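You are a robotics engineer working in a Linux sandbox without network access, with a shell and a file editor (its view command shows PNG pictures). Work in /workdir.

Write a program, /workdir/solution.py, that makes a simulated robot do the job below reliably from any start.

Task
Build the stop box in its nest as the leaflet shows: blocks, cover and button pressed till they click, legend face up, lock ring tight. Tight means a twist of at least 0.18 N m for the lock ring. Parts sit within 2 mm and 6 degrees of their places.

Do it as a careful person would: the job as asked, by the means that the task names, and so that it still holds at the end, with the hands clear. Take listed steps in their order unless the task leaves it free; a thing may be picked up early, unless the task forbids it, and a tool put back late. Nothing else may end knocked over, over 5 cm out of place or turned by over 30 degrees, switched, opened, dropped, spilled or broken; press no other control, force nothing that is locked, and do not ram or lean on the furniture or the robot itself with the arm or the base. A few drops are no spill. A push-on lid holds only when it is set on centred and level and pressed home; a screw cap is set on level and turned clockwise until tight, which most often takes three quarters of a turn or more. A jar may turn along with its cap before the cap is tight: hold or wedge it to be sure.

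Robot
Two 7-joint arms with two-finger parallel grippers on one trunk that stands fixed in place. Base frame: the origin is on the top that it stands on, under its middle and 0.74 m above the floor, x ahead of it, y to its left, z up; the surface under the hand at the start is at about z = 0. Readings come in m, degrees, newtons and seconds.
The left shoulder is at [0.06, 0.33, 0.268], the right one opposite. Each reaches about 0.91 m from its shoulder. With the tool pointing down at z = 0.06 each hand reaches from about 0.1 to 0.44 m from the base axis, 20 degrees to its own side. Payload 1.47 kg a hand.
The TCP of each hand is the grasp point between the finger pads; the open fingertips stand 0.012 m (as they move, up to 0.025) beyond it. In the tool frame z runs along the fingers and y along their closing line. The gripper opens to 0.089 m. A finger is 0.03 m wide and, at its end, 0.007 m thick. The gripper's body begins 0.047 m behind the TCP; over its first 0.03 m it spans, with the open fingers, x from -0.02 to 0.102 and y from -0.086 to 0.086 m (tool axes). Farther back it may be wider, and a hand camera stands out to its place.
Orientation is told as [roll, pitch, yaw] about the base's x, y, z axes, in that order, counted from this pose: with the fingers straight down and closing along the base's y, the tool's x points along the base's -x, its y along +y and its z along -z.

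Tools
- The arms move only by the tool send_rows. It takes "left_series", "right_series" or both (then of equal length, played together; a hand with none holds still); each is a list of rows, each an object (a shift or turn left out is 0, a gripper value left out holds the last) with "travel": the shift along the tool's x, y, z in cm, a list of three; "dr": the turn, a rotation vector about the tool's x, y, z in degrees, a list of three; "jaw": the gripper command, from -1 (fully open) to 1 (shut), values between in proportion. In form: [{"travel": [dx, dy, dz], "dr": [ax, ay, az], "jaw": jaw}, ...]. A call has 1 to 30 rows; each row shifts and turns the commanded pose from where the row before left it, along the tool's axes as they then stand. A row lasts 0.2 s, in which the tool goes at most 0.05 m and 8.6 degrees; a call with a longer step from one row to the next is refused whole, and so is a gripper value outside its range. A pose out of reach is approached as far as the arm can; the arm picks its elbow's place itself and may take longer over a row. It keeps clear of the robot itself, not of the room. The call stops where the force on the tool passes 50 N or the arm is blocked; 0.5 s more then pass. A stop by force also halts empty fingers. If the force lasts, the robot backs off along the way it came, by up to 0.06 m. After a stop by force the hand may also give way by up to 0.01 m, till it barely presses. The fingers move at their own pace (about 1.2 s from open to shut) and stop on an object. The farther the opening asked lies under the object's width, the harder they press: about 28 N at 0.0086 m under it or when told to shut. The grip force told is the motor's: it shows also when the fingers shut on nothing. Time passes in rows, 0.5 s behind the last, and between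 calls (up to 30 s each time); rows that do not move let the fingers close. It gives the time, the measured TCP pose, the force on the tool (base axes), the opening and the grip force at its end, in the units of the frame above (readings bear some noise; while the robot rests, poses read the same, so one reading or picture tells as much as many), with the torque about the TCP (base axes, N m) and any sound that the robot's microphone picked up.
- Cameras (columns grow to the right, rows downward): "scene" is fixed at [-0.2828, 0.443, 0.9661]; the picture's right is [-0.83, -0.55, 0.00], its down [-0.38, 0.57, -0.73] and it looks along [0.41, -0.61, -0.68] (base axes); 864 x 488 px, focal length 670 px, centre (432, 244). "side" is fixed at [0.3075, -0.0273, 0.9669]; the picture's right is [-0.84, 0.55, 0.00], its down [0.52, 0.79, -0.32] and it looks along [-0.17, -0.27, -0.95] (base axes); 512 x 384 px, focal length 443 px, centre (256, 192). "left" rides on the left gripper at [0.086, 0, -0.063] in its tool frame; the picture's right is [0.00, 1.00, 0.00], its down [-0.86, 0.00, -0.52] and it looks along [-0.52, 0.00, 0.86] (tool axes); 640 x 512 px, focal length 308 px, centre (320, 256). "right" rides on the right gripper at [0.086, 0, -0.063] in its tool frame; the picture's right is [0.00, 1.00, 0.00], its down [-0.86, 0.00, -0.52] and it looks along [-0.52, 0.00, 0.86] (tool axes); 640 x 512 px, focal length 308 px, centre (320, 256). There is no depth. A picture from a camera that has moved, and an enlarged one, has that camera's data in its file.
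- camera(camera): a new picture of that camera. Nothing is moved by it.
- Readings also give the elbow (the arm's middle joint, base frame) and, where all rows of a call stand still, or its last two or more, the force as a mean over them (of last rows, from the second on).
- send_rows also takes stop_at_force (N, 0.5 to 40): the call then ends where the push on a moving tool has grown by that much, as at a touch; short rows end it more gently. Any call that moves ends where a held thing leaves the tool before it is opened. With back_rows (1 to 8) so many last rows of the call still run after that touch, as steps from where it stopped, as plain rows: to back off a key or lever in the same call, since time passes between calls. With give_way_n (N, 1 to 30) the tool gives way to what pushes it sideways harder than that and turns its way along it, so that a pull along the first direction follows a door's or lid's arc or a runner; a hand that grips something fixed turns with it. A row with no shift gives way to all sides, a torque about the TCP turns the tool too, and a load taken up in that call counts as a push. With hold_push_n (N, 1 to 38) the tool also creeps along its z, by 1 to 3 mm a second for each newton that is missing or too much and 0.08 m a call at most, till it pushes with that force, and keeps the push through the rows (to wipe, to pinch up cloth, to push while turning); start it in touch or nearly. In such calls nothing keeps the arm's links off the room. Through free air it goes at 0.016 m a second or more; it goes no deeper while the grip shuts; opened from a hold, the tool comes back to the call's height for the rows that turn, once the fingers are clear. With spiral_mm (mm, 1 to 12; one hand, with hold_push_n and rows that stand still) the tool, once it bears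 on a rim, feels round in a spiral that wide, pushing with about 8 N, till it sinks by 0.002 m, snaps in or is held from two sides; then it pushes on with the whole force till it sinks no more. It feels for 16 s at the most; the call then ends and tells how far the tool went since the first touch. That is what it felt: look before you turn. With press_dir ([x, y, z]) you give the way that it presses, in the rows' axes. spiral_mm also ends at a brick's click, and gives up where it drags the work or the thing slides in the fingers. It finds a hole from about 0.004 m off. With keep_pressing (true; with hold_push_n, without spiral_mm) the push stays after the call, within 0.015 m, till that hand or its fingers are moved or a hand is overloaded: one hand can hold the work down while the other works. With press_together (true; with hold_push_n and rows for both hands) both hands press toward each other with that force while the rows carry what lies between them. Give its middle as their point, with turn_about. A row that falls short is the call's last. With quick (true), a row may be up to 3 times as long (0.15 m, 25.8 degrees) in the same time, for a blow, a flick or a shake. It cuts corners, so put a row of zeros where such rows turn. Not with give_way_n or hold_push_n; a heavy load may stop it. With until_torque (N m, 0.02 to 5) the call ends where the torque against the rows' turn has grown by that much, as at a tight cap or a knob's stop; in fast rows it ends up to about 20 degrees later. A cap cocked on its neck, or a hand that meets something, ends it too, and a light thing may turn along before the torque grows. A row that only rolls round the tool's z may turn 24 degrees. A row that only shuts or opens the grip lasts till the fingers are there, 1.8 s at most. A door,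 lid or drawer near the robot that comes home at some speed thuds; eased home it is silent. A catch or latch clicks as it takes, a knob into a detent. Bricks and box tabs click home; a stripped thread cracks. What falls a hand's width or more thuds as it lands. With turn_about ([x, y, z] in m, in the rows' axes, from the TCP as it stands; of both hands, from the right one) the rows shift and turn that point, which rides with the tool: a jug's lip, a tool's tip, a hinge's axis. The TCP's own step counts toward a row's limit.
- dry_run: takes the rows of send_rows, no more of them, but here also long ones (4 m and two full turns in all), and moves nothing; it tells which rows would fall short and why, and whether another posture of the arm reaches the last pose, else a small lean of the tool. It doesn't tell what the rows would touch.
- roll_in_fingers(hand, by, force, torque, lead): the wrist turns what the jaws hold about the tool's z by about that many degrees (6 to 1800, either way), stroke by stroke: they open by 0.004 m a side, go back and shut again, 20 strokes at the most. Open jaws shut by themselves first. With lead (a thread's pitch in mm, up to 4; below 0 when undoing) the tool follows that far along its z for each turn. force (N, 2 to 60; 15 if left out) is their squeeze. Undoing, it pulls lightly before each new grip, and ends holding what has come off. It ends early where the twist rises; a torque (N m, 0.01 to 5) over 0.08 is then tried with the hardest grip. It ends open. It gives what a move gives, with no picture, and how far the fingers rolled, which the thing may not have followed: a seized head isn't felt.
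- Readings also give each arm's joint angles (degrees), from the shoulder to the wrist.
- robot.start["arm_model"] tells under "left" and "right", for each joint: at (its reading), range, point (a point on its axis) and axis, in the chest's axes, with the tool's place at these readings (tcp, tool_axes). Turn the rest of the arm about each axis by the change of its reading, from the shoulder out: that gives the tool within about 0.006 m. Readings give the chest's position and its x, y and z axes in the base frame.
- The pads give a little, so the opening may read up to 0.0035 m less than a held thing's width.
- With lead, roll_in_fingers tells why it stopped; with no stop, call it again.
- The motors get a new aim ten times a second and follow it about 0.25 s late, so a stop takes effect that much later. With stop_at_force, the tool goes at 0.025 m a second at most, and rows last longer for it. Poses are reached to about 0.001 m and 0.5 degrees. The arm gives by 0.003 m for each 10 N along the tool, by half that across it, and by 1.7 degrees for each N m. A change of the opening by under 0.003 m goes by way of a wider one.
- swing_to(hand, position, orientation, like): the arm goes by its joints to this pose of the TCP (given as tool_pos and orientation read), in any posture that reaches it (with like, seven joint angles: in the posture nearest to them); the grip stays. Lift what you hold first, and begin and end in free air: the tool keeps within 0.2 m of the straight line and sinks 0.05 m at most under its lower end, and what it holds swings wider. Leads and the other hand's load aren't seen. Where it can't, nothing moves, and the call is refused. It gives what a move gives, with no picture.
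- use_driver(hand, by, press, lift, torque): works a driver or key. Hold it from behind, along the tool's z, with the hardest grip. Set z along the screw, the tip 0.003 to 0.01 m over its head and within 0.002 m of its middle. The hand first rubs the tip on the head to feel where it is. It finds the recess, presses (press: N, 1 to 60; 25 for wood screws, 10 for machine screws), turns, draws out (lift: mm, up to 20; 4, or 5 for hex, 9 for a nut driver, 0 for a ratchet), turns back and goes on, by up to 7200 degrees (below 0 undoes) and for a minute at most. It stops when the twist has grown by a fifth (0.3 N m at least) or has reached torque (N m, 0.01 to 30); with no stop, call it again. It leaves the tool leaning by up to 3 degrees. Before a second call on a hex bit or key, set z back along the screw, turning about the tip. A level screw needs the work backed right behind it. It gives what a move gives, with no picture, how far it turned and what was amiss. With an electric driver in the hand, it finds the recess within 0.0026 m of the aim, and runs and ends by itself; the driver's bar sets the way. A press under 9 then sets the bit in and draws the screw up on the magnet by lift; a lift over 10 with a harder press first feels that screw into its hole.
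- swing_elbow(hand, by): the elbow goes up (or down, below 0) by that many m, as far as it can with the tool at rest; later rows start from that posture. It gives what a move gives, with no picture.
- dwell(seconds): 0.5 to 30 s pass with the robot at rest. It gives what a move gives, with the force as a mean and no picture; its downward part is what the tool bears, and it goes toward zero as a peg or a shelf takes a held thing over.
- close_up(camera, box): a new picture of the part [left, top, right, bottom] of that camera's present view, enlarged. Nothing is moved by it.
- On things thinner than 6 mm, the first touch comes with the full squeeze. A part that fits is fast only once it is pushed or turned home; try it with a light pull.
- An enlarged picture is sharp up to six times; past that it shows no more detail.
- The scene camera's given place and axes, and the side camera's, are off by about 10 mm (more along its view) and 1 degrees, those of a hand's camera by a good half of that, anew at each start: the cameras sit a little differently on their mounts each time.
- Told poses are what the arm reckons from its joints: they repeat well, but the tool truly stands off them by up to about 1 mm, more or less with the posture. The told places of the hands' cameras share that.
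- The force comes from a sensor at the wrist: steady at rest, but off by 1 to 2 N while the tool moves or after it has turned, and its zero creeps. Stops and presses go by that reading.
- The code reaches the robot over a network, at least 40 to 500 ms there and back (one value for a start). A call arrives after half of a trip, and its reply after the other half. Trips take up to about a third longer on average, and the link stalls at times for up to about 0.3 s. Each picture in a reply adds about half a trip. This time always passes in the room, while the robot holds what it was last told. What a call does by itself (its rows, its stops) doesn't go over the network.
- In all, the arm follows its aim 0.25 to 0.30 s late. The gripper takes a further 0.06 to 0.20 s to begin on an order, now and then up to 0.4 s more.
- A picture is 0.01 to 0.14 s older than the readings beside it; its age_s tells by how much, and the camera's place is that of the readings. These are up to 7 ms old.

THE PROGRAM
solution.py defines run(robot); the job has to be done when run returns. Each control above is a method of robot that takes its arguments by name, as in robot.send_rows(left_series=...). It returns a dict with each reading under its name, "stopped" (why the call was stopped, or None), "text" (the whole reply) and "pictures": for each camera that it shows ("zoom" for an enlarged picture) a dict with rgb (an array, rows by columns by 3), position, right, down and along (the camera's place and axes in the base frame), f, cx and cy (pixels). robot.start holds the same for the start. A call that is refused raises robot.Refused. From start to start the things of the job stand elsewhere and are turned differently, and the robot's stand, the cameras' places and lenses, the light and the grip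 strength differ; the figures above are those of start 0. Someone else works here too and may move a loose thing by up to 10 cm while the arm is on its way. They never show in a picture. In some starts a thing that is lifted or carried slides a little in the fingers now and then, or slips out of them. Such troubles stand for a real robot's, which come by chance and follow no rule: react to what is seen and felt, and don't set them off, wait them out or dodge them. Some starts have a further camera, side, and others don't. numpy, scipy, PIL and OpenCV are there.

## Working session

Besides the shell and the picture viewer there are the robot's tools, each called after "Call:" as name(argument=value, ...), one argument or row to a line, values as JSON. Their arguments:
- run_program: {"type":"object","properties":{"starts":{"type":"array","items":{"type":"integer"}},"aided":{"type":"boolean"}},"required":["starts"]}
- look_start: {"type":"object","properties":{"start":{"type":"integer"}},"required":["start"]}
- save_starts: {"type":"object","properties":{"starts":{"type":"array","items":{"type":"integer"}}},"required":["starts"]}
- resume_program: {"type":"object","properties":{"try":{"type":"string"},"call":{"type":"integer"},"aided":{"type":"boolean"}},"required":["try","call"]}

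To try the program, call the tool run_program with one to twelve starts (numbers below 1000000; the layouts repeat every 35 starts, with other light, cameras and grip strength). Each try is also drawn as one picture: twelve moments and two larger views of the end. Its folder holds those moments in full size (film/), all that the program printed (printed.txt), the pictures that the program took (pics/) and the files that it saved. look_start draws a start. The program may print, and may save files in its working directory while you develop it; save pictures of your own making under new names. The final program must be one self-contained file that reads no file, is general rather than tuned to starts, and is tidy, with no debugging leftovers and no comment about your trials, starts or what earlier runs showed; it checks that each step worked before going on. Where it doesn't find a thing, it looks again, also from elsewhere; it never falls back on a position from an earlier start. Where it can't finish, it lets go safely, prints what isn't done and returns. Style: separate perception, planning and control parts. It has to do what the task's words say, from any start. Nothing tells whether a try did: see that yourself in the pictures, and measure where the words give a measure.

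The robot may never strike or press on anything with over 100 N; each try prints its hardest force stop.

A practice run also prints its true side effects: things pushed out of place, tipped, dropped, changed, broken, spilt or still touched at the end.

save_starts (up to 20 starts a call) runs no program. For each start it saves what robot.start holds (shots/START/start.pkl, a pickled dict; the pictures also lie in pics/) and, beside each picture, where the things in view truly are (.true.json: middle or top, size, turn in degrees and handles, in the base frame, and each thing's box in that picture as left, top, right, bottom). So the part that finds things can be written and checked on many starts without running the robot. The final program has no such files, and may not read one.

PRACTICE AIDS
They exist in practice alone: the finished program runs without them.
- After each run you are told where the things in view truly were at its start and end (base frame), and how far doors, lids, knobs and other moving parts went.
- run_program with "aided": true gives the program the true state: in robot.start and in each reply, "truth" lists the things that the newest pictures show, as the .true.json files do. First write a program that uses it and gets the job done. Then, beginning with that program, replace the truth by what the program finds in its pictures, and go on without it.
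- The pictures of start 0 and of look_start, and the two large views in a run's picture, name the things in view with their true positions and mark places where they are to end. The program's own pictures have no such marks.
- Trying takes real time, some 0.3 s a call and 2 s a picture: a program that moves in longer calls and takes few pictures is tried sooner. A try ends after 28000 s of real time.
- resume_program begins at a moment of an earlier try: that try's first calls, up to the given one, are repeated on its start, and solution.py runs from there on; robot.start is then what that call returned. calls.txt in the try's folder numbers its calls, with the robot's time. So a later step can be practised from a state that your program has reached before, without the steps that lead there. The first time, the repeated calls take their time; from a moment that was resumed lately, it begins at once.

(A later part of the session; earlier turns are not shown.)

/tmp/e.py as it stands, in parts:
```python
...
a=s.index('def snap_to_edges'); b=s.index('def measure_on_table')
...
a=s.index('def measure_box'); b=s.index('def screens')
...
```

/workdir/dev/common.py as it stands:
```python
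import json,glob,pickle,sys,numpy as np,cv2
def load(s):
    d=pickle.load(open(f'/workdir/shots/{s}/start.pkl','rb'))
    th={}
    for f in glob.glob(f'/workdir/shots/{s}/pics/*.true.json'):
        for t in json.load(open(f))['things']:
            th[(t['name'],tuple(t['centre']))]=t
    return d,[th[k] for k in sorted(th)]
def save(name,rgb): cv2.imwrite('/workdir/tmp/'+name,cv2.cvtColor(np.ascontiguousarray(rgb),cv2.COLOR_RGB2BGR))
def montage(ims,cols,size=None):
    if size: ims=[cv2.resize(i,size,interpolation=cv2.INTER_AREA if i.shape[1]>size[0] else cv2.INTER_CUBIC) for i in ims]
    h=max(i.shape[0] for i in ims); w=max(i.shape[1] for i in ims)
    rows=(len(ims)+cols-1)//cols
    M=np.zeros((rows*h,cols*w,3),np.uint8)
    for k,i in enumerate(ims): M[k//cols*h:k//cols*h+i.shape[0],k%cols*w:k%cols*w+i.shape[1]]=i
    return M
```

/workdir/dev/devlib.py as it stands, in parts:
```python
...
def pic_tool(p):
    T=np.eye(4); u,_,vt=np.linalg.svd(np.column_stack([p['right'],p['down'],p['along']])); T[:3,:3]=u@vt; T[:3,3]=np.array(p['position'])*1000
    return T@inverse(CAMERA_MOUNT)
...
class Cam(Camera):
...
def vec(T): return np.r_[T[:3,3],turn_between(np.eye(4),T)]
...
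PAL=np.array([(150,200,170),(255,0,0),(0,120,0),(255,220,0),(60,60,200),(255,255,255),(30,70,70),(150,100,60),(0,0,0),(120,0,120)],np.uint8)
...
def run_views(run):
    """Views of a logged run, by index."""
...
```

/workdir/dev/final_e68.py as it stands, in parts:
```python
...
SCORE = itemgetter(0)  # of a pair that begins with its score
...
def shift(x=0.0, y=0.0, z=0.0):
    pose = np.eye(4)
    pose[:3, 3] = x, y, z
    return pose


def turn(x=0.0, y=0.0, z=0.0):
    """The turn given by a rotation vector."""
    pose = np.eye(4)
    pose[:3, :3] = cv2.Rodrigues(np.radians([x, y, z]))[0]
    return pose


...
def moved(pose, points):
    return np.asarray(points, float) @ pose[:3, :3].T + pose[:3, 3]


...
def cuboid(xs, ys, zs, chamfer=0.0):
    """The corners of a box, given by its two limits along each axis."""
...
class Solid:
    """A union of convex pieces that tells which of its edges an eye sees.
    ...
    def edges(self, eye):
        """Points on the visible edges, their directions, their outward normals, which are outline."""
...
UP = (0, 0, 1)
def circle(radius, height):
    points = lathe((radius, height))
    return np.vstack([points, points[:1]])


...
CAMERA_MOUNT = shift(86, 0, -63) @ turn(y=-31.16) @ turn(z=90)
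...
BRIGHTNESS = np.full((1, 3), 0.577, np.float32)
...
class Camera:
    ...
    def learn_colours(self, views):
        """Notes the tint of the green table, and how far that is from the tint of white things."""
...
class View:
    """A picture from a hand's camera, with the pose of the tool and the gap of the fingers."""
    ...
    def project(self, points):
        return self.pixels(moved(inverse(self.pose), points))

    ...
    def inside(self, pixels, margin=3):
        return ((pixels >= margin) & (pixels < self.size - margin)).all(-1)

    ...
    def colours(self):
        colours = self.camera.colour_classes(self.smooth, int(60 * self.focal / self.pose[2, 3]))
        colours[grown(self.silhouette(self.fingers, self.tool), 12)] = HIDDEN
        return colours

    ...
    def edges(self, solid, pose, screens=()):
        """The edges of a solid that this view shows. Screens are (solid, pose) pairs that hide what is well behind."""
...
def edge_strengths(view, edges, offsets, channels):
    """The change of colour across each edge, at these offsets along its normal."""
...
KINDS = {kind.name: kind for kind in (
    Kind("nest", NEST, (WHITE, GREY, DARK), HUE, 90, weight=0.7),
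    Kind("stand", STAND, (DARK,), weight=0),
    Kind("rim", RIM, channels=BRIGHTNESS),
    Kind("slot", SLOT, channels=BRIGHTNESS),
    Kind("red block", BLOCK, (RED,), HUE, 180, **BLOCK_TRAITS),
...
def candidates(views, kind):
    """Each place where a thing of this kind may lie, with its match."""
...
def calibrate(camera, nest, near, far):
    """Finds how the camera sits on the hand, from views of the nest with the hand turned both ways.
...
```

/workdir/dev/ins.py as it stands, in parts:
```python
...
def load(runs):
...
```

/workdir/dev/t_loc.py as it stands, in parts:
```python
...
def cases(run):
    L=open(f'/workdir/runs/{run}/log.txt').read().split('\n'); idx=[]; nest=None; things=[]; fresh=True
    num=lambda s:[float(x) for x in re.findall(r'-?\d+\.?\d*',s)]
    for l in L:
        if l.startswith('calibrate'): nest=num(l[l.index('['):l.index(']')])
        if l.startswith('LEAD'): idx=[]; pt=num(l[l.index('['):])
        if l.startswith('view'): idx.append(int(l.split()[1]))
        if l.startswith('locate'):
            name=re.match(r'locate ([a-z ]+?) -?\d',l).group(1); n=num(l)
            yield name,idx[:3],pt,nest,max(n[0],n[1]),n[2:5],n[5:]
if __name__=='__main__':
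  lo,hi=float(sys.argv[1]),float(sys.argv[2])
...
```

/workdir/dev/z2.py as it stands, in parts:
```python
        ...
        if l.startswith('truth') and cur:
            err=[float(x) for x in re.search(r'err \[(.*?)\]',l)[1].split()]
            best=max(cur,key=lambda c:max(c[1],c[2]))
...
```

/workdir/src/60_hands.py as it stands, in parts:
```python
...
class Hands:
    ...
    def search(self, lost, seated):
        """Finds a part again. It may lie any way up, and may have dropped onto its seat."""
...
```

View /workdir/tmp/s275.png

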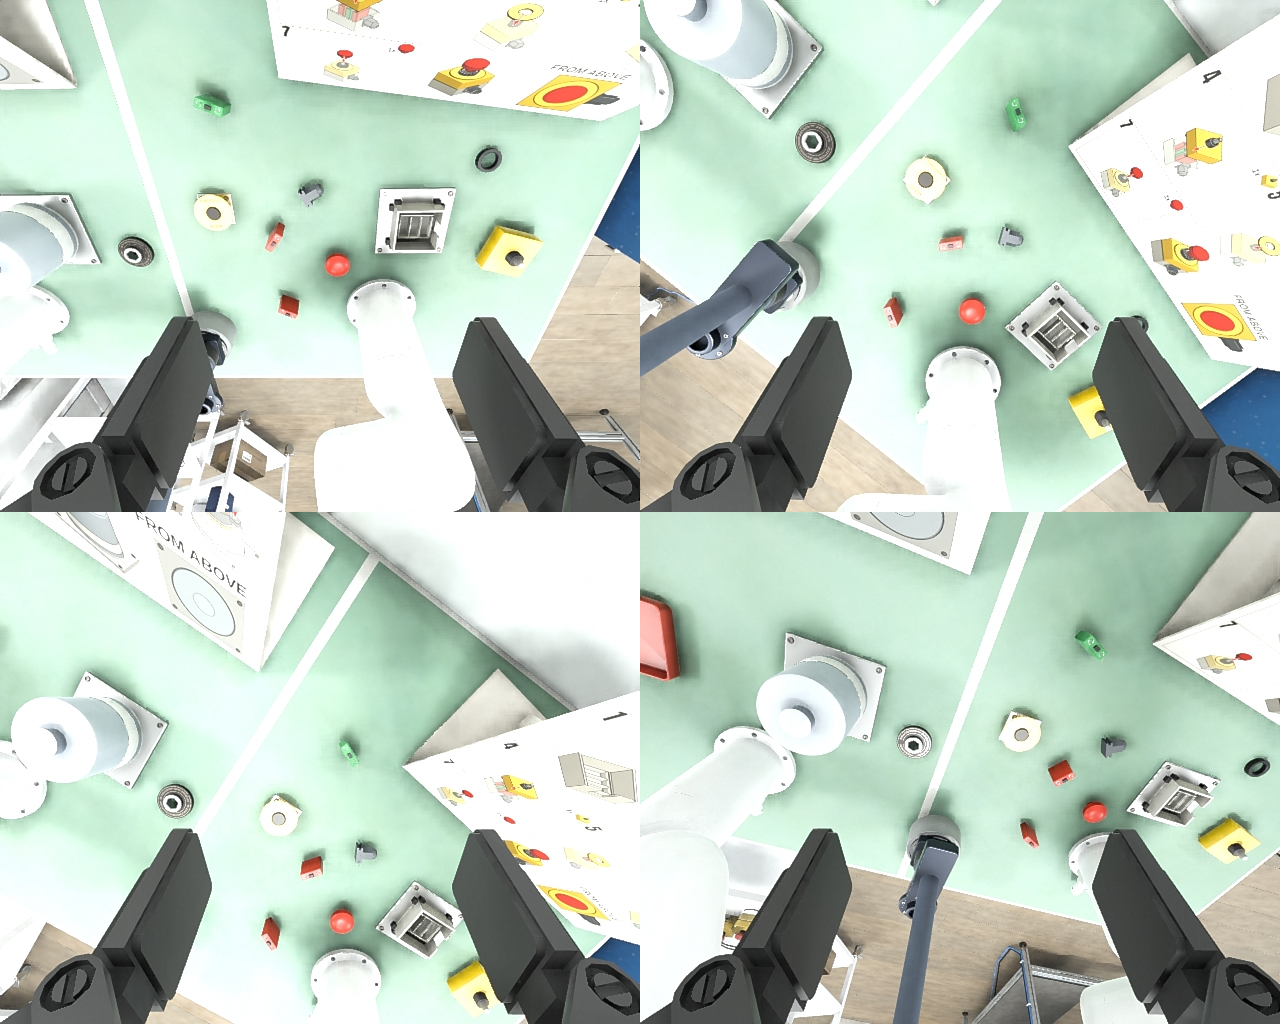

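```bash
cd /workdir/dev; cat > /tmp/v.py <<'E'
from devlib import *
V,get=run_views('078_start275')
print(len(V), V[-1]['tint'])
ims=[]
for i in (2,3,4,5):
    v=get(i); ims.append(PAL[v.colours])
    for n,p in (('legend',(258+20,-60,19)),('legend',(258-20,-60,19)),('cover',(188+22,-518,33)),('table',(330,0,0)),('table',(330,-300,0))):
        u=v.project(np.array(p,float)).astype(int)
        if v.inside(u): print(i,n,v.smooth[u[1],u[0]].round(), v.colours[u[1],u[0]])
cv2.imwrite('/workdir/tmp/l275.png',np.vstack([np.hstack(ims[:2]),np.hstack(ims[2:])])[...,::-1])
E
PYTHONPATH=.:$PYTHONPATH python3 /tmp/v.py
cat > /tmp/c.py <<'E'
from devlib import *
import json, devlib
def pv(run,name,cam,gap=88.7):
    j=json.load(open(f'/workdir/runs/{run}/pics/{name}.json')); j['rgb']=cv2.imread(f'/workdir/runs/{run}/pics/{name}.png')[...,::-1].copy()
    return View(j,pic_tool(j),gap,cam)
cam=Cam(); R='077_start275'
far=[pv(R,n+'_right',cam) for n in ('008','012','015','019','022','026')]
cam.learn_colours(far); print(cam.table_tint,cam.contrast)
near=[pv(R,n+'_zoom',cam) for n in ('030','034','040','051')]
for v in near: print(vec(v.tool), v.info if hasattr(v,'info') else '')
for s,n in sorted(candidates(far,KINDS['nest']),key=SCORE,reverse=True):
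    print(s,vec(n.pose)); cam.mount=CAMERA_MOUNT; pose=n.pose
    for k in (2,4):
        pose,share=calibrate(cam,pose,near[:k],far); print(share,vec(pose),cam.debug)
    break
E
PYTHONPATH=.:$PYTHONPATH python3 /tmp/c.py; sed -n 20,46p ../runs/078_start275/log.txt | cut -c1-170
```

```text
73 ((np.float64(-0.24499999999999994), np.float64(-0.05499999999999994)), np.float64(0.25000000000000006))
2 legend [253. 254. 216.] 7
2 legend [252. 252. 212.] 7
2 cover [255. 255. 184.] 3
2 table [227. 255. 240.] 0
2 table [201. 237. 213.] 0
3 legend [253. 253. 215.] 7
3 legend [254. 254. 225.] 0
3 cover [80. 86. 81.] 8
3 table [226. 255. 241.] 0
3 table [215. 252. 228.] 0
4 legend [255. 255. 254.] 5
4 legend [255. 255. 255.] 4
4 cover [255. 254. 169.] 8
4 table [214. 245. 227.] 0
4 table [184. 218. 195.] 0
5 legend [254. 254. 246.] 5
5 legend [255. 255. 252.] 4
5 cover [255. 255. 170.] 3
5 table [208. 240. 221.] 0
5 table [188. 222. 200.] 0
(np.float64(-0.2549999999999999), np.float64(-0.05499999999999994)) 0.26
[ 244.32 -371.13  200.43 -127.18  127.23    0.18] 
[ 244.06 -370.73  199.37 -126.99 -127.01   -0.31] 
[ 231.95 -364.44   61.52  127.45  127.06    0.17] 
[ 231.76 -365.04   62.22 -127.29  127.2     0.25] 
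0.87047899592505 [ 244.42 -371.32    0.      0.      0.      0.  ]
0.9407894736842105 [ 232.22 -365.01    0.     -0.     -0.    -90.03] (array([ -2.13,   3.09,  -0.23,  -0.37,  -0.91,   0.36, -12.2 ,   6.31,  -0.03,  -0.06,  -0.3 ,   0.05]), [np.float32(44.659912), np.float32(183.41441), np.float32(928.72406), np.float32(1038.1213)])
0.7058775554588952 [ 232.26 -365.32    0.      0.      0.    -89.86] (array([-1.48,  2.36,  0.17, -0.53, -1.  ,  0.2 ,  0.31,  0.04,  0.17,  0.04, -0.15, -0.04]), [np.float32(276.59064), np.float32(664.40063), np.float32(1598.957), np.float32(1688.2722)])
calibrate 0.8980263157894737 [ 232.28 -364.75    0.    -90.  ] (array([ -2.33,   3.06,  -0.15,  -0.35,  -0.86,   0.39, -12.08,   5.1 ,  -0.  ,  -0.06,  -0.33,   0.01]), [
    43.8 r swing 0 [ 232.2 -364.2  149.9   89.8] F [ 0.8  0.3 -3.7] tz 0.02 gap 88.8 0.0 J [-68 -11 175 -92]
    45.9 r send_ 4 [ 232.  -364.1   61.7   89.8] F [ 0.5  0.4 -3.6] tz 0.02 gap 88.8 0.0 J [-79 -65 181 -61]
view 8
    48.7 r send_ 4 [ 232.4 -364.7  149.6   89.8] F [ 1.3  0.1 -3.7] tz 0.02 gap 88.8 0.1 J [-86 -42 172 -60]
    51.0 r swing 0 [ 232.4 -364.8  150.    46. ] F [ 1.6 -0.2 -4.5] tz 0.01 gap 88.8 0.1 J [-80 -34 174 -25]
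    52.8 r swing 0 [ 232.1 -364.8  149.9    1.4] F [ 1.5 -0.2 -4.9] tz 0.02 gap 88.8 0.1 J [-77 -28 175  15]
    54.6 r swing 0 [ 232.1 -364.5  149.6  -44.6] F [ 1.4  0.1 -4.4] tz 0.02 gap 88.8 0.1 J [-72 -17 176  50]
    56.4 r swing 0 [ 232.1 -364.7  150.1  -90.1] F [ 0.7  0.3 -3.5] tz 0.02 gap 88.8 0.1 J [-68 -12 175  89]
    58.5 r send_ 4 [ 232.3 -364.4   62.4  -90. ] F [ 1.  -0.1 -3.8] tz 0.03 gap 88.8 0.1 J [-79 -65 181 118]
view 9
calibrate 0.6915448805253888 [ 232.63 -364.66    0.    -90.03] (array([-3.09,  3.49, -0.48, -0.25, -0.72,  0.52, -0.09,  0.36, -0.03,  0.69, -0.36, -0.1 ]), [np.float32(2
    65.8 r send_ 4 [ 232.4 -364.4  149.3  -90.1] F [ 1.1  0.  -3.6] tz 0.01 gap 88.8 0.2 J [-86 -43 172 120]
    69.4 r swing 0 [199.4 120.7 379.8  70.1] F [ 1.1  0.2 -4.1] tz 0.06 gap 88.8 0.1 J [-16   2 115   3]
view 10
    72.4 r swing 0 [246.3 -93.7 379.7  50.7] F [ 1.4 -0.4 -4.7] tz 0.03 gap 88.8 0.1 J [-35   7 124  -3]
    74.4 r swing 0 [ 293.  -306.8  379.5   12.7] F [ 1.4  0.2 -5.2] tz 0.03 gap 88.8 0.1 J [-40   2 125  -8]
    76.4 r swing 0 [ 340.  -520.4  380.1  -19.9] F [ 1.8  0.4 -4.5] tz 0.03 gap 88.8 0.2 J [-26   1 117 -15]
view 11
    79.3 r swing 0 [ 199.4 -520.2  379.4  -60.2] F [ 1.7 -0.7 -4. ] tz -0.04 gap 88.8 0.2 J [-63   0 142   9]
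view 12
thing red block [ 218.28 -148.32    0.     51.  ] 0.71
thing green block [405.66 -88.76   0.   159.  ] 0.85
thing red block [  78.39 -159.37    0.    141.  ] 0.69
thing gland [ 281.63 -198.78    0.    -60.  ] 0.82
thing ring [ 329.54 -456.42    0.      0.  ] 0.66
thing button [ 162.71 -245.94    0.      0.  ] 0.93
```

View /workdir/tmp/l275.png

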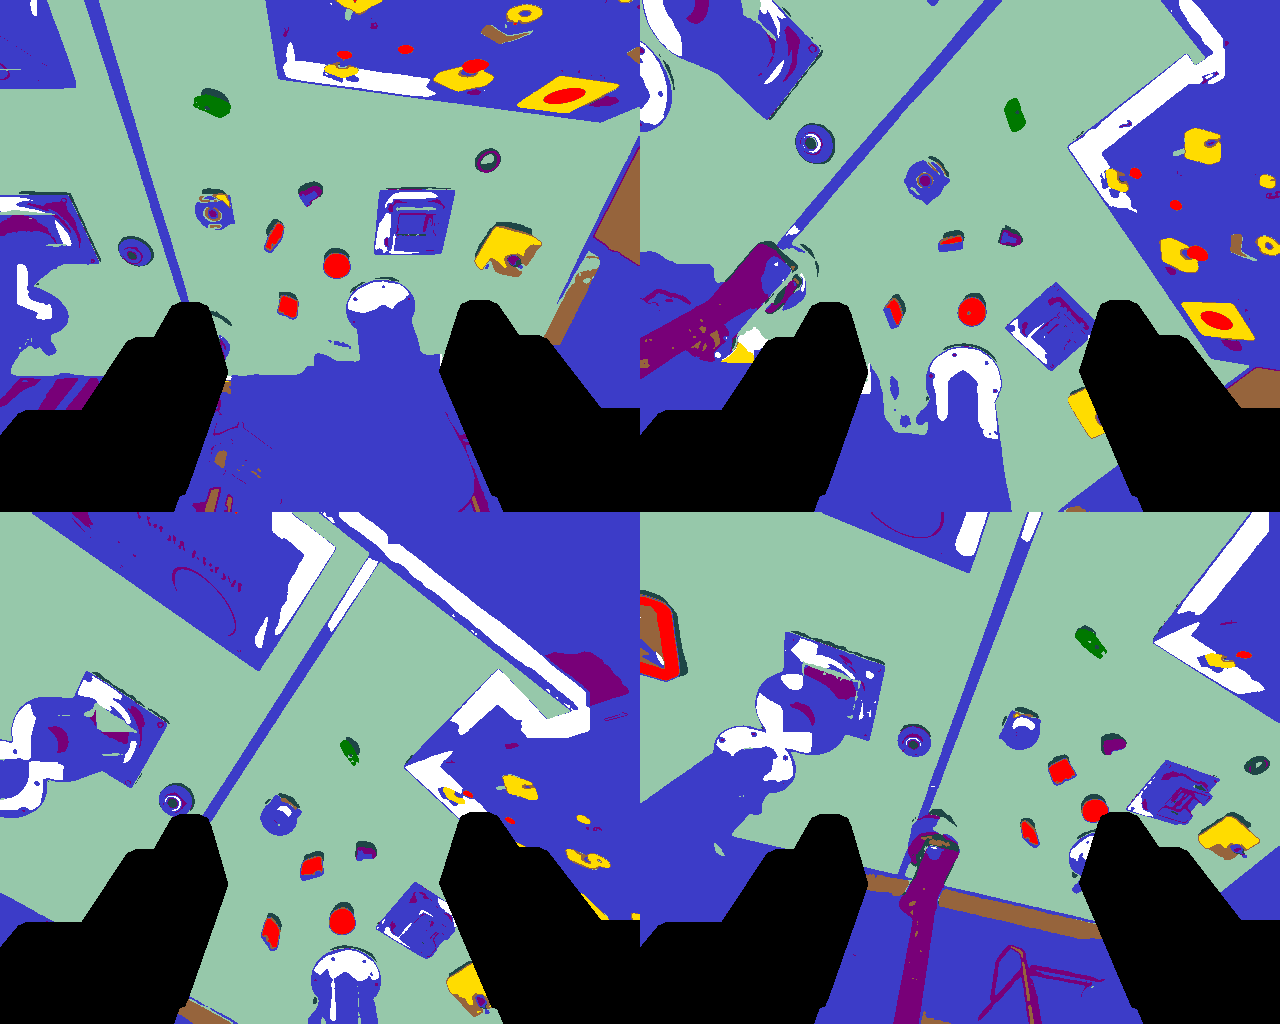

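```bash
cd /workdir; python3 - <<'E'
import cv2,numpy as np,glob,json,os
from scipy.spatial.transform import Rotation
fs=sorted(glob.glob('/workdir/runs/077_start275/pics/*.json'),key=lambda f:int(os.path.basename(f).split('_')[0]))
for f in fs[17:]:
    j=json.load(open(f)); a=np.array(j['along']); print(os.path.basename(f)[:-5],np.round(np.array(j['position'])*1000),round(np.degrees(np.arctan2(-a[1],-a[0]))),end=' | ')
names=[f[:-5]+'.png' for f in fs[18:30]]
ims=[cv2.putText(cv2.resize(cv2.imread(n),(400,320)),os.path.basename(n),(5,20),0,0.6,(0,0,255),2) for n in names]
cv2.imwrite('/workdir/tmp/i275.png',np.vstack([np.hstack(ims[i:i+4]) for i in (0,4,8)]))
E
echo; sed -n 100,162p src/36_measure.py | head -40; sed -n 84,113p src/10_shapes.py
```

```text
078_zoom [143. -56. 142.] 57 | 113_zoom [148. 119. 172.] 130 | 130_zoom [ 155. -365.  175.] -180 | 131_zoom [ 155. -365.  175.] -180 | 153_zoom [ 155. -365.  175.] 180 | 154_zoom [ 155. -365.  175.] 180 | 188_zoom [ 155. -366.  175.] -179 | 189_zoom [ 155. -366.  175.] -179 | 235_zoom [ 156. -367.  176.] -180 | 236_zoom [ 156. -367.  176.] -180 | 299_zoom [369. 108. 172.] 79 | 315_zoom [ 155. -366.  175.] -179 | 316_zoom [ 155. -366.  175.] -179 | 336_zoom [ 155. -366.  176.] 180 | 337_zoom [ 155. -366.  176.] 180 | 370_zoom [ 156. -365.  176.] -180 | 371_zoom [ 156. -365.  176.] -180 | 407_zoom [ 152. -366.  212.] -179 | 413_zoom [ 216. -421.  195.] -120 | 417_zoom [ 335. -365.  245.] 0 | 422_zoom [ 216. -310.  195.] 120 | 461_zoom [385. -40. 178.] -60 | 467_zoom [385.  71. 179.] 59 | 473_zoom [288.  16. 179.] -179 | 485_zoom [438. -22. 172.] -23 | 500_zoom [ 155. -366.  175.] -179 | 501_zoom [ 155. -366.  175.] -179 | 523_zoom [ 155. -366.  176.] -180 | 524_zoom [ 155. -366.  176.] -180 | 554_zoom [ 156. -367.  175.]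 -179 | 555_zoom [ 156. -367.  175.] -179 | 596_zoom [ 156. -367.  175.] -179 | 597_zoom [ 156. -367.  175.] -179 | 630_zoom [ 217. -420.  195.] -120 | 634_zoom [ 335. -365.  246.] 0 | 639_zoom [ 216. -310.  195.] 120 | 681_zoom [ 496. -112.  179.] -90 | 687_zoom [552. -17. 179.] 30 | 693_zoom [441. -16. 178.] 150 | 703_zoom [571.  14. 172.] 40 | 732_zoom [568.  12. 173.] 40 | 760_zoom [568.  12. 173.] 40 | 789_zoom [568.  11. 172.] 40 | 806_zoom [ 496. -112.  179.] -90 | 813_zoom [552. -16. 178.] 30 | 819_zoom [442. -17. 179.] 150 | 829_zoom [569.  12. 172.] 39 | 857_zoom [ 497. -112.  179.] -90 | 863_zoom [552. -16. 179.] 29 | 869_zoom [441. -16. 179.] 150 | 879_zoom [566.  13. 172.] 42 | 908_zoom [568.  11. 172.] 40 | 936_zoom [568.  12. 172.] 40 | 965_zoom [568.  11. 172.] 40 | 993_zoom [568.  12. 172.] 40 | 1022_zoom [568.  12. 173.] 40 | 1050_zoom [568.  12. 173.] 40 | 1079_zoom [568.  11. 173.] 40 | 1107_zoom [568.  10. 172.] 39 | 1135_zoom [568.  12. 172.] 39 | 1164_zoom [568.  11. 172.] 39 | 1192_zoom [568.  12. 172.] 39 | 1221_zoom [568.  12. 172.] 40 | 
    share, pose = 0, None
    for across, along, swing, reaches in ((0.1, 1, 0.25, (1.5,)), (0.2, 4, 1, (5, 3, 2)), (6, 8, 10, (8, 6, 4, 3, 2))):
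        if share < 0.85:
            spread = across, 0.3, along, 0.25, swing, 0.25
            fit = fit_pose(view, kind, view.tool @ held, spread, (*reaches, 1.2, 0.7, 0.4), pads)
            share, pose = fit if fit[0] > share + 0.1 else (share, pose)
    return inverse(view.tool) @ pose if share > 0.35 else None


def measure_box(view, nest, landmarks, things):
    """The pose of the box, which has a little play in its nest, from the edges of its landmarks.

    The landmarks, and the things that may hide them, are given as they stand when the box is centred.
    """
    shifts = level_shifts(3.3, 23)
    contrasts = np.hstack([edge_contrasts(view, mark, shifts, 0.4, screens_of(things, mark)) for mark in landmarks])
    start = shift(*shifts[np.argmax(contrasts.mean(1) - 0.03 * (shifts ** 2).sum(1))]) @ nest

    def box(values):
        return start @ shift(*values[:2]) @ turn(z=values[2])

    def place(mark, values):
        return inverse(view.pose) @ box(values) @ inverse(nest) @ mark.pose

    sights = [Sight(view, mark.kind.solid, partial(place, mark), mark.kind.channels, screens_of(things, mark))
              for mark in landmarks]
    values, shares = fit_edges(sights, (0.6, 0.6, 0.6), (0.8, 0.6, 0.4))
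    note("box", view.tool[:3, :3].T @ (box(values) - nest)[:3, 3], "yaw %.1f" % values[2], np.array(shares))  #D
    return box(values) if max(shares) > 0.45 else nest


def screens_of(things, but):
    """The solids that may hide a thing."""
    return [(thing.kind.solid, thing.pose) for thing in things
            if thing.kind is not but.kind or distance(thing.pose, but.pose) > 8]


def is_at(thing, pose, proud=5):
    """Whether a part is at a place, or at most so proud of it, as nearly as pictures tell."""
    offset, period = inverse(pose) @ thing.pose, thing.kind.period


def along_x(points):
    return moved(turn(y=90), points)


def rim_marks():
    """The edges of the base's rim: the inner ones, and the outer ones as seen from across the base."""
    marks = []
    for wall in (turn(z=angle) for angle in (0, 90, 180, 270)):
        for ends in ((-28, -13), (13, 28)):
            marks.append((moved(wall, [(31.15, y, 36) for y in ends]), UP))
            marks.append((moved(wall, [(34.15, y, 36) for y in ends]), moved(wall, (-0.93, 0, -0.37))))
    return marks


def slot_marks():
    """The sides of the slot, on both faces of its wall and across the rim."""
    marks = []
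    for y in (-10, 10):
        marks += [([(31, y, 20), (31, y, 35)], (-1, 0, 0)), ([(34, y, 20), (34, y, 35)], (1, 0, 0)),
                  ([(31, y, 36), (34, y, 36)], UP)]
    return marks


# Each part stands on z = 0 of its own frame. The base's frame lies on the table under its middle,
# with x toward the slot; the gland's lies under its groove, with x toward its nose.
BLOCK = Solid([cuboid((-6.05, 6.05), (-17.1, 17.1), (0, 40.4), 1.1)], blanks=[cuboid((-2.5, 2.5), (-4, 4), (39, 44))])
GLAND = Solid([cuboid((-4.7, -1.7), (-13.1, 13.1), (0, 20.7)), cuboid((1.7, 4.7), (-13.1, 13.1), (0, 20.7)),
               along_x(lathe((11.65, 4.7), (11.65, 21), sides=6) @ turn(z=30)[:3, :3]) + (0, 0, 10.1),
```

View /workdir/tmp/i275.png

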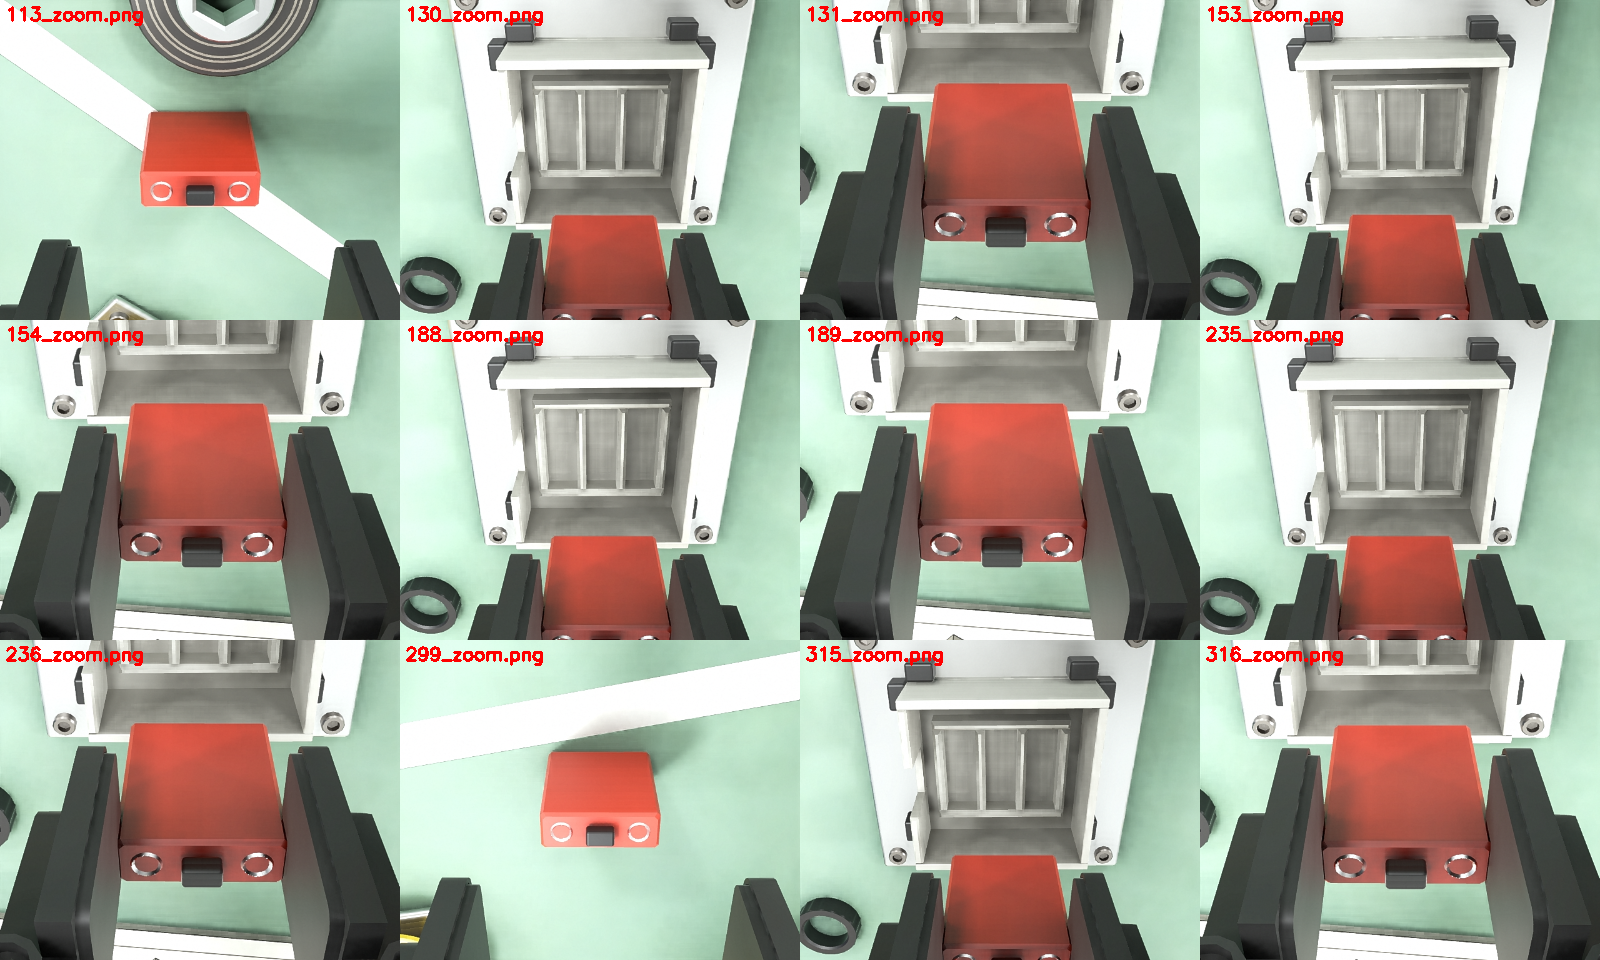

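```bash
cd /workdir/dev; sed -n 112,224p ../src/20_view.py; sed -n 1,82p ../src/10_shapes.py; sed -n 61,98p ../src/36_measure.py; ls ../runs/*/views.pkl | wc -l
```

```text
        return mask & ~(filled(solid.bore[0]) & filled(solid.bore[1])) if solid.bore else mask

    def edges(self, solid, pose, screens=()):
        """The edges of a solid that this view shows. Screens are (solid, pose) pairs that hide what is well behind."""
        eye = self.pose[:3, 3]
        points, along, outward, outline = solid.edges(moved(inverse(pose), eye))
        world = moved(pose, points)
        pixels = self.project(world)
        seen = self.inside(pixels)
        for screen, place, give in [(self.fingers, self.tool, 0), *((*screen, 0.02) for screen in screens)]:
            back = inverse(place)
            seen &= ~screen.crossed(moved(back, world + give * (eye - world)), moved(back, eye))[0]
        step = self.project(moved(pose, points + 0.1 * along)) - pixels
        normals = step[:, ::-1] * (1, -1) / (np.linalg.norm(step, axis=1, keepdims=True) + 1e-9)
        away = self.project(moved(pose, points + 0.1 * outward)) - pixels
        normals *= np.where((normals * away).sum(1) < 0, -1, 1)[:, None]
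        return Edges(points[seen], pixels[seen], normals[seen], outline[seen], seen.mean() if len(seen) else 0)


@dataclass
class Edges:
    points: np.ndarray
    pixels: np.ndarray
    normals: np.ndarray
    outline: np.ndarray
    share_seen: float


def grown(mask, pixels):
    return cv2.distanceTransform((~mask).view(np.uint8), cv2.DIST_L2, 3) <= pixels


def closed(mask, pixels):
    return ~grown(~grown(mask, pixels), pixels)


def sample(image, pixels):
    flat = pixels.reshape(len(pixels), -1, 2).astype(np.float32)
    values = cv2.remap(image, flat[..., 0], flat[..., 1], cv2.INTER_LINEAR, borderMode=cv2.BORDER_REPLICATE)
    return values.reshape(pixels.shape[:-1] + image.shape[2:])


def edge_strengths(view, edges, offsets, channels):
    """The change of colour across each edge, at these offsets along its normal."""
    steps = np.r_[offsets[0] - 1, offsets[0] - 0.5, offsets, offsets[-1] + 0.5, offsets[-1] + 1]
    across = edges.normals[:, None, None] * steps[:, None, None]
    beside = edges.normals[:, None, None, ::-1] * (1, -1) * np.array([-2.0, 0, 2])[:, None]
    profile = sample(view.smooth, edges.pixels[:, None, None] + across + beside).mean(2) @ channels.T
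    return np.linalg.norm(profile[:, 4:] - profile[:, :-4], axis=2)


def find_edges(view, edges, reach, channels):
    """The offset of the clearest edge within reach pixels of each expected one, and whether there is one."""
    offsets = np.arange(-np.ceil(reach) - 1, np.ceil(reach) + 1.1, 0.5)
    strength = edge_strengths(view, edges, offsets, channels)
    peak = (strength[:, 1:-1] >= strength[:, :-2]) & (strength[:, 1:-1] >= strength[:, 2:])
    best = (peak * strength[:, 1:-1] * np.exp(-(offsets[1:-1] / (reach + 1)) ** 2)).argmax(1)
    rows = np.arange(len(best))
    before, top, after = (strength[rows, best + i] for i in range(3))
    fraction = np.clip(0.5 * (before - after) / (before - 2 * top + after - 1e-9), -0.5, 0.5)
    return offsets[best + 1] + 0.5 * fraction, peak[rows, best] & (top > 4)


@dataclass
class Sight:
    """A solid in a view; place gives its pose in the camera's frame from the unknowns of a fit."""
    view: View
    solid: Solid
    place: object
    channels: np.ndarray
    screens: tuple = ()
    slack: float = 0.12


def fit_edges(sights, spread, reaches, start=None):
    """Finds the unknowns that lay the solids' edges on those of the pictures.

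    spread is how far each unknown is expected from zero, reaches how far (mm) edges are sought in each
    round. Returns the unknowns and, for each sight, the share of its edges that were met.
    """
    spread = np.asarray(spread, float)
    unknowns = np.zeros(len(spread)) if start is None else np.array(start, float)

    def measure(sight, reach):
        pose = sight.view.pose @ sight.place(unknowns)
        edges = sight.view.edges(sight.solid, pose, sight.screens)
        if len(edges.points) < 8:
            return None
        scale = sight.view.scale(moved(pose, sight.solid.middle))
        offsets, found = find_edges(sight.view, edges, reach * scale, sight.channels)
        return sight, edges, offsets, found, scale

    for reach in reaches:
        slopes, misses = [np.zeros((0, len(spread)))], [np.zeros(0)]
        for sight, edges, offsets, found, scale in filter(None, (measure(sight, reach) for sight in sights)):
            tolerance = max(reach * scale / 3, sight.slack * scale, 0.5)
            nudged = [sight.view.pixels(moved(sight.place(unknowns + nudge), edges.points)) - edges.pixels
                      for nudge in 0.01 * np.eye(len(spread))]
            slopes.append((nudged * edges.normals).sum(2).T[found] / 0.01 / tolerance)
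            misses.append(offsets[found] / tolerance)
        slopes, misses, step = np.vstack(slopes), np.concatenate(misses), np.zeros(len(spread))
        for _ in range(15):
            weighted = slopes.T * 0.25 / (1 + (misses - slopes @ step) ** 2)
            step = np.linalg.solve(weighted @ slopes + np.diag(spread ** -2.0),
                                   weighted @ misses - unknowns / spread ** 2)
        unknowns = unknowns + step
    shares = []
    for sight in sights:
        target = measure(sight, 0.6)
        shares.append(np.mean(target[3] & (np.abs(target[2]) < 0.35 * target[4] + 0.5)) if target else 0.0)
    return unknowns, shares


# ======================================================================================
# Shapes of the parts and of the hand
# ======================================================================================

class Solid:
    """A union of convex pieces that tells which of its edges an eye sees.

    Blank pieces hide edges but have none of their own. Marks are further edges, each a closed or
    open line of points with the direction that it faces. A bore is given by its two rims.
    """

    def __init__(self, pieces, blanks=(), marks=(), bore=(), creases=False, spacing=1.5):
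        self.pieces = list(pieces) + list(blanks)
        self.bore = bore
        self.corners = np.vstack(self.pieces)
        self.middle = (self.corners.min(0) + self.corners.max(0)) / 2
        self.radius = np.linalg.norm(self.corners - self.middle, axis=1).max()
        hulls = [ConvexHull(piece) for piece in self.pieces]
        self.planes = [np.unique(hull.equations.round(6), axis=0) for hull in hulls]
        lines = [line for hull in hulls[:len(pieces)] for line in self._hull_edges(hull, creases)]
        for points, facing in marks:
            points = np.asarray(points, float)
            lines += [(a, b, facing, facing, True) for a, b in zip(points, points[1:])]
        samples = []
        for a, b, left, right, sharp in lines:
            length = np.linalg.norm(b - a)
            count = int(round(length / spacing + 0.2))
            samples += [np.r_[a + (b - a) * (i + 0.5) / count, (b - a) / length, left, right, sharp]
                        for i in range(count)]
        self.samples = np.array(samples).reshape(-1, 13)

    @staticmethod
    def _hull_edges(hull, creases):
        for face, neighbours in enumerate(hull.neighbors):
            for other in neighbours[neighbours > face]:
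                left, right = hull.equations[[face, other], :3]
                if left @ right < 0.9999:
                    a, b = hull.points[np.intersect1d(hull.simplices[face], hull.simplices[other])]
                    yield a, b, left, right, creases and left @ right < 0.6

    @cached_property
    def cloud(self):
        """Points that fill the solid."""
        points = [self.corners]
        for piece, planes in zip(self.pieces, self.planes):
            steps = [slice(low + 0.1, high - 0.1, 1j * (2 + (high - low) // 5))
                     for low, high in zip(piece.min(0), piece.max(0))]
            grid = np.mgrid[tuple(steps)].reshape(3, -1).T
            points.append(grid[(grid @ planes[:, :3].T + planes[:, 3]).max(1) < 0])
        return np.vstack(points)

    def crossed(self, points, eye):
        """For each line of sight: whether the solid lies before the point, and whether behind it."""
        before, behind = np.zeros((2, len(points)), bool)
        for planes in self.planes:
            height = points @ planes[:, :3].T + planes[:, 3] + 0.05
            rise = (eye - points) @ planes[:, :3].T + 1e-12
            reach = -height / rise
            enter = np.where(rise < 0, reach, -np.inf).max(1)
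            leave = np.where(rise > 0, reach, np.inf).min(1)
            before |= (enter < leave) & (leave > 0)
            behind |= (enter < leave) & (leave <= 0)
        return before, behind

    def edges(self, eye):
        """Points on the visible edges, their directions, their outward normals, which are outline."""
        points, along, left, right = (self.samples[:, i:i + 3] for i in (0, 3, 6, 9))
        sight = eye - points
        sight /= np.linalg.norm(sight, axis=1, keepdims=True)
        faces = np.stack([(left * sight).sum(1), (right * sight).sum(1)])
        contour = faces.prod(0) < 0
        chosen = np.flatnonzero(contour | (faces.min(0) > 0.15) & (self.samples[:, 12] > 0))
        before, behind = self.crossed(points[chosen], eye)
        chosen, behind = chosen[~before], behind[~before]
        return points[chosen], along[chosen], (left + right)[chosen], contour[chosen] & ~behind


UP = (0, 0, 1)


def circle(radius, height):
    points = lathe((radius, height))
def edge_contrasts(view, thing, shifts, step, screens=()):
    """For each shift of a thing and each point of its edges: the change of colour over a step (mm) to both sides."""
    edges = view.edges(thing.kind.solid, thing.pose, screens)
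    if not len(edges.points):
        return np.zeros((len(shifts), 1))
    pixels = view.project(moved(thing.pose, edges.points) + shifts[:, None])
    across = step * view.scale(thing.middle) * edges.normals
    change = sample(view.smooth, pixels + across) - sample(view.smooth, pixels - across)
    return np.sqrt(np.minimum(np.linalg.norm(change @ thing.kind.channels.T, axis=2), 50))


def level_shifts(reach, count):
    return np.mgrid[-reach:reach:count * 1j, -reach:reach:count * 1j, :1].reshape(3, -1).T


def snap_to_edges(views, kind, pose, step=5):
    """Shifts and turns a thing on the table to where its edges meet the strongest ones of the pictures."""
    middle, shifts, options = moved(pose, kind.solid.middle), level_shifts(9, 19), []
    for angle in range(0, kind.period_at(pose) or 1, step):
        turned = shift(*middle) @ turn(z=angle) @ shift(*-middle) @ pose
        scores = sum(edge_contrasts(view, Thing(kind, turned), shifts, 0.7).mean(1) for view in views)
        options.append((scores.max(), shift(*shifts[scores.argmax()]) @ turned))
    return max(options, key=SCORE)[1]


def measure_on_table(view, thing):
    """The exact pose of a thing that lies about where it was last seen, or None if it does not."""
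    kind = thing.kind
    score, pose = settle([view], kind, thing.pose)
    note("settle", kind.name, round(score, 2), pose[:2, 3] - thing.pose[:2, 3])  #D
    if score < LEAST_MATCH:
        return None
    share, pose = fit_pose(view, kind, snap_to_edges([view], kind, pose), table_spread(kind, pose), (1.5, 1, 0.7, 0.5))
    return pose if share > 0.4 else None


def measure_in_hand(view, kind, held):
    """The pose of a held part in the tool's frame; it may have slid and swung between the pads."""
254
```

```bash
cd /workdir/dev; cat > t_side.py <<'E'
from devlib import *
import re, sys
def cases():
    seen=set()
    for d in sorted(glob.glob('/workdir/runs/*/views.pkl'),reverse=True):
        run=d.split('/')[-2]; s=int(run.split('start')[1])
        if s in seen or int(run[:3]) in (72,73,75,76): continue
        L=open(f'/workdir/runs/{run}/log.txt').read().split('\n')
        idx=[i for i,l in enumerate(L) if l.startswith('calibrate')]
        if len(idx)!=2: continue
        vs=[int(l.split()[1]) for l in L[:idx[1]] if l.startswith('view ')]
        if len(vs)!=10: continue
        m=re.search(r'\[(.*?)\]',L[idx[1]]); p=np.array(m.group(1).split(),float)
        try:
            V,get=run_views(run); near=[get(i) for i in vs[6:]]
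        except Exception as e: continue
        seen.add(s); yield run,shift(p[0],p[1],0)@turn(z=p[-1]),near
def middle_rim():
    return [([(31.15,y,36) for y in (-7,7)],UP),([(34.15,y,36) for y in (-7,7)],UP)]
B=[cuboid((-30, 30), (-30, 30), (6, 7))]
MID=Solid([],blanks=B,marks=middle_rim(),spacing=1)
def strength(view,solid,pose,reach):
    e=view.edges(solid,pose)
    if not len(e.points): return np.zeros(0)
    return edge_strengths(view,e,np.arange(-reach,reach+.1,0.5),BRIGHTNESS).max(1)
if __name__=='__main__':
    out=[]
    for run,nest,near in cases():
        out.append((run,nest,[(v.rgb,v.tool,v.gap,v.focal,v.centre,v.camera.mount) for v in near]))
    pickle.dump(out,open('/tmp/sides.pkl','wb')); print(len(out))
E
PYTHONPATH=.:$PYTHONPATH python3 t_side.py; cat > /tmp/s2.py <<'E'
from t_side import *
data=pickle.load(open('/tmp/sides.pkl','rb'))
def mk(t):
    rgb,tool,gap,f,c,m=t; return View(dict(rgb=rgb,f=f,cx=c[0]+.5,cy=c[1]+.5),tool,gap,Cam(m))
ims=[]
for run,nest,ts in (data[0],data[3]):
    row=[]
    for t in ts[1:]:
        v=mk(t); im=v.rgb.copy()
        for z,col in ((10,(255,0,0)),(18,(0,200,0))):
            for x in (-24.3,-8.1,8.1,24.3):
                for y in np.linspace(-17,17,12):
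                    u=v.project(moved(nest,(x,y,z))); cv2.circle(im,tuple(np.round(u).astype(int)),1,col,-1)
        for a in (0,90,180,270):
            for u in v.edges(MID,nest@turn(z=a)).pixels: cv2.circle(im,tuple(np.round(u).astype(int)),1,(255,0,255),-1)
        row.append(cv2.resize(im,(640,512)))
    ims.append(np.hstack(row))
cv2.imwrite('/workdir/tmp/ribs.png',np.vstack(ims)[...,::-1])
E
PYTHONPATH=.:$PYTHONPATH python3 /tmp/s2.py
```

```text
174
```

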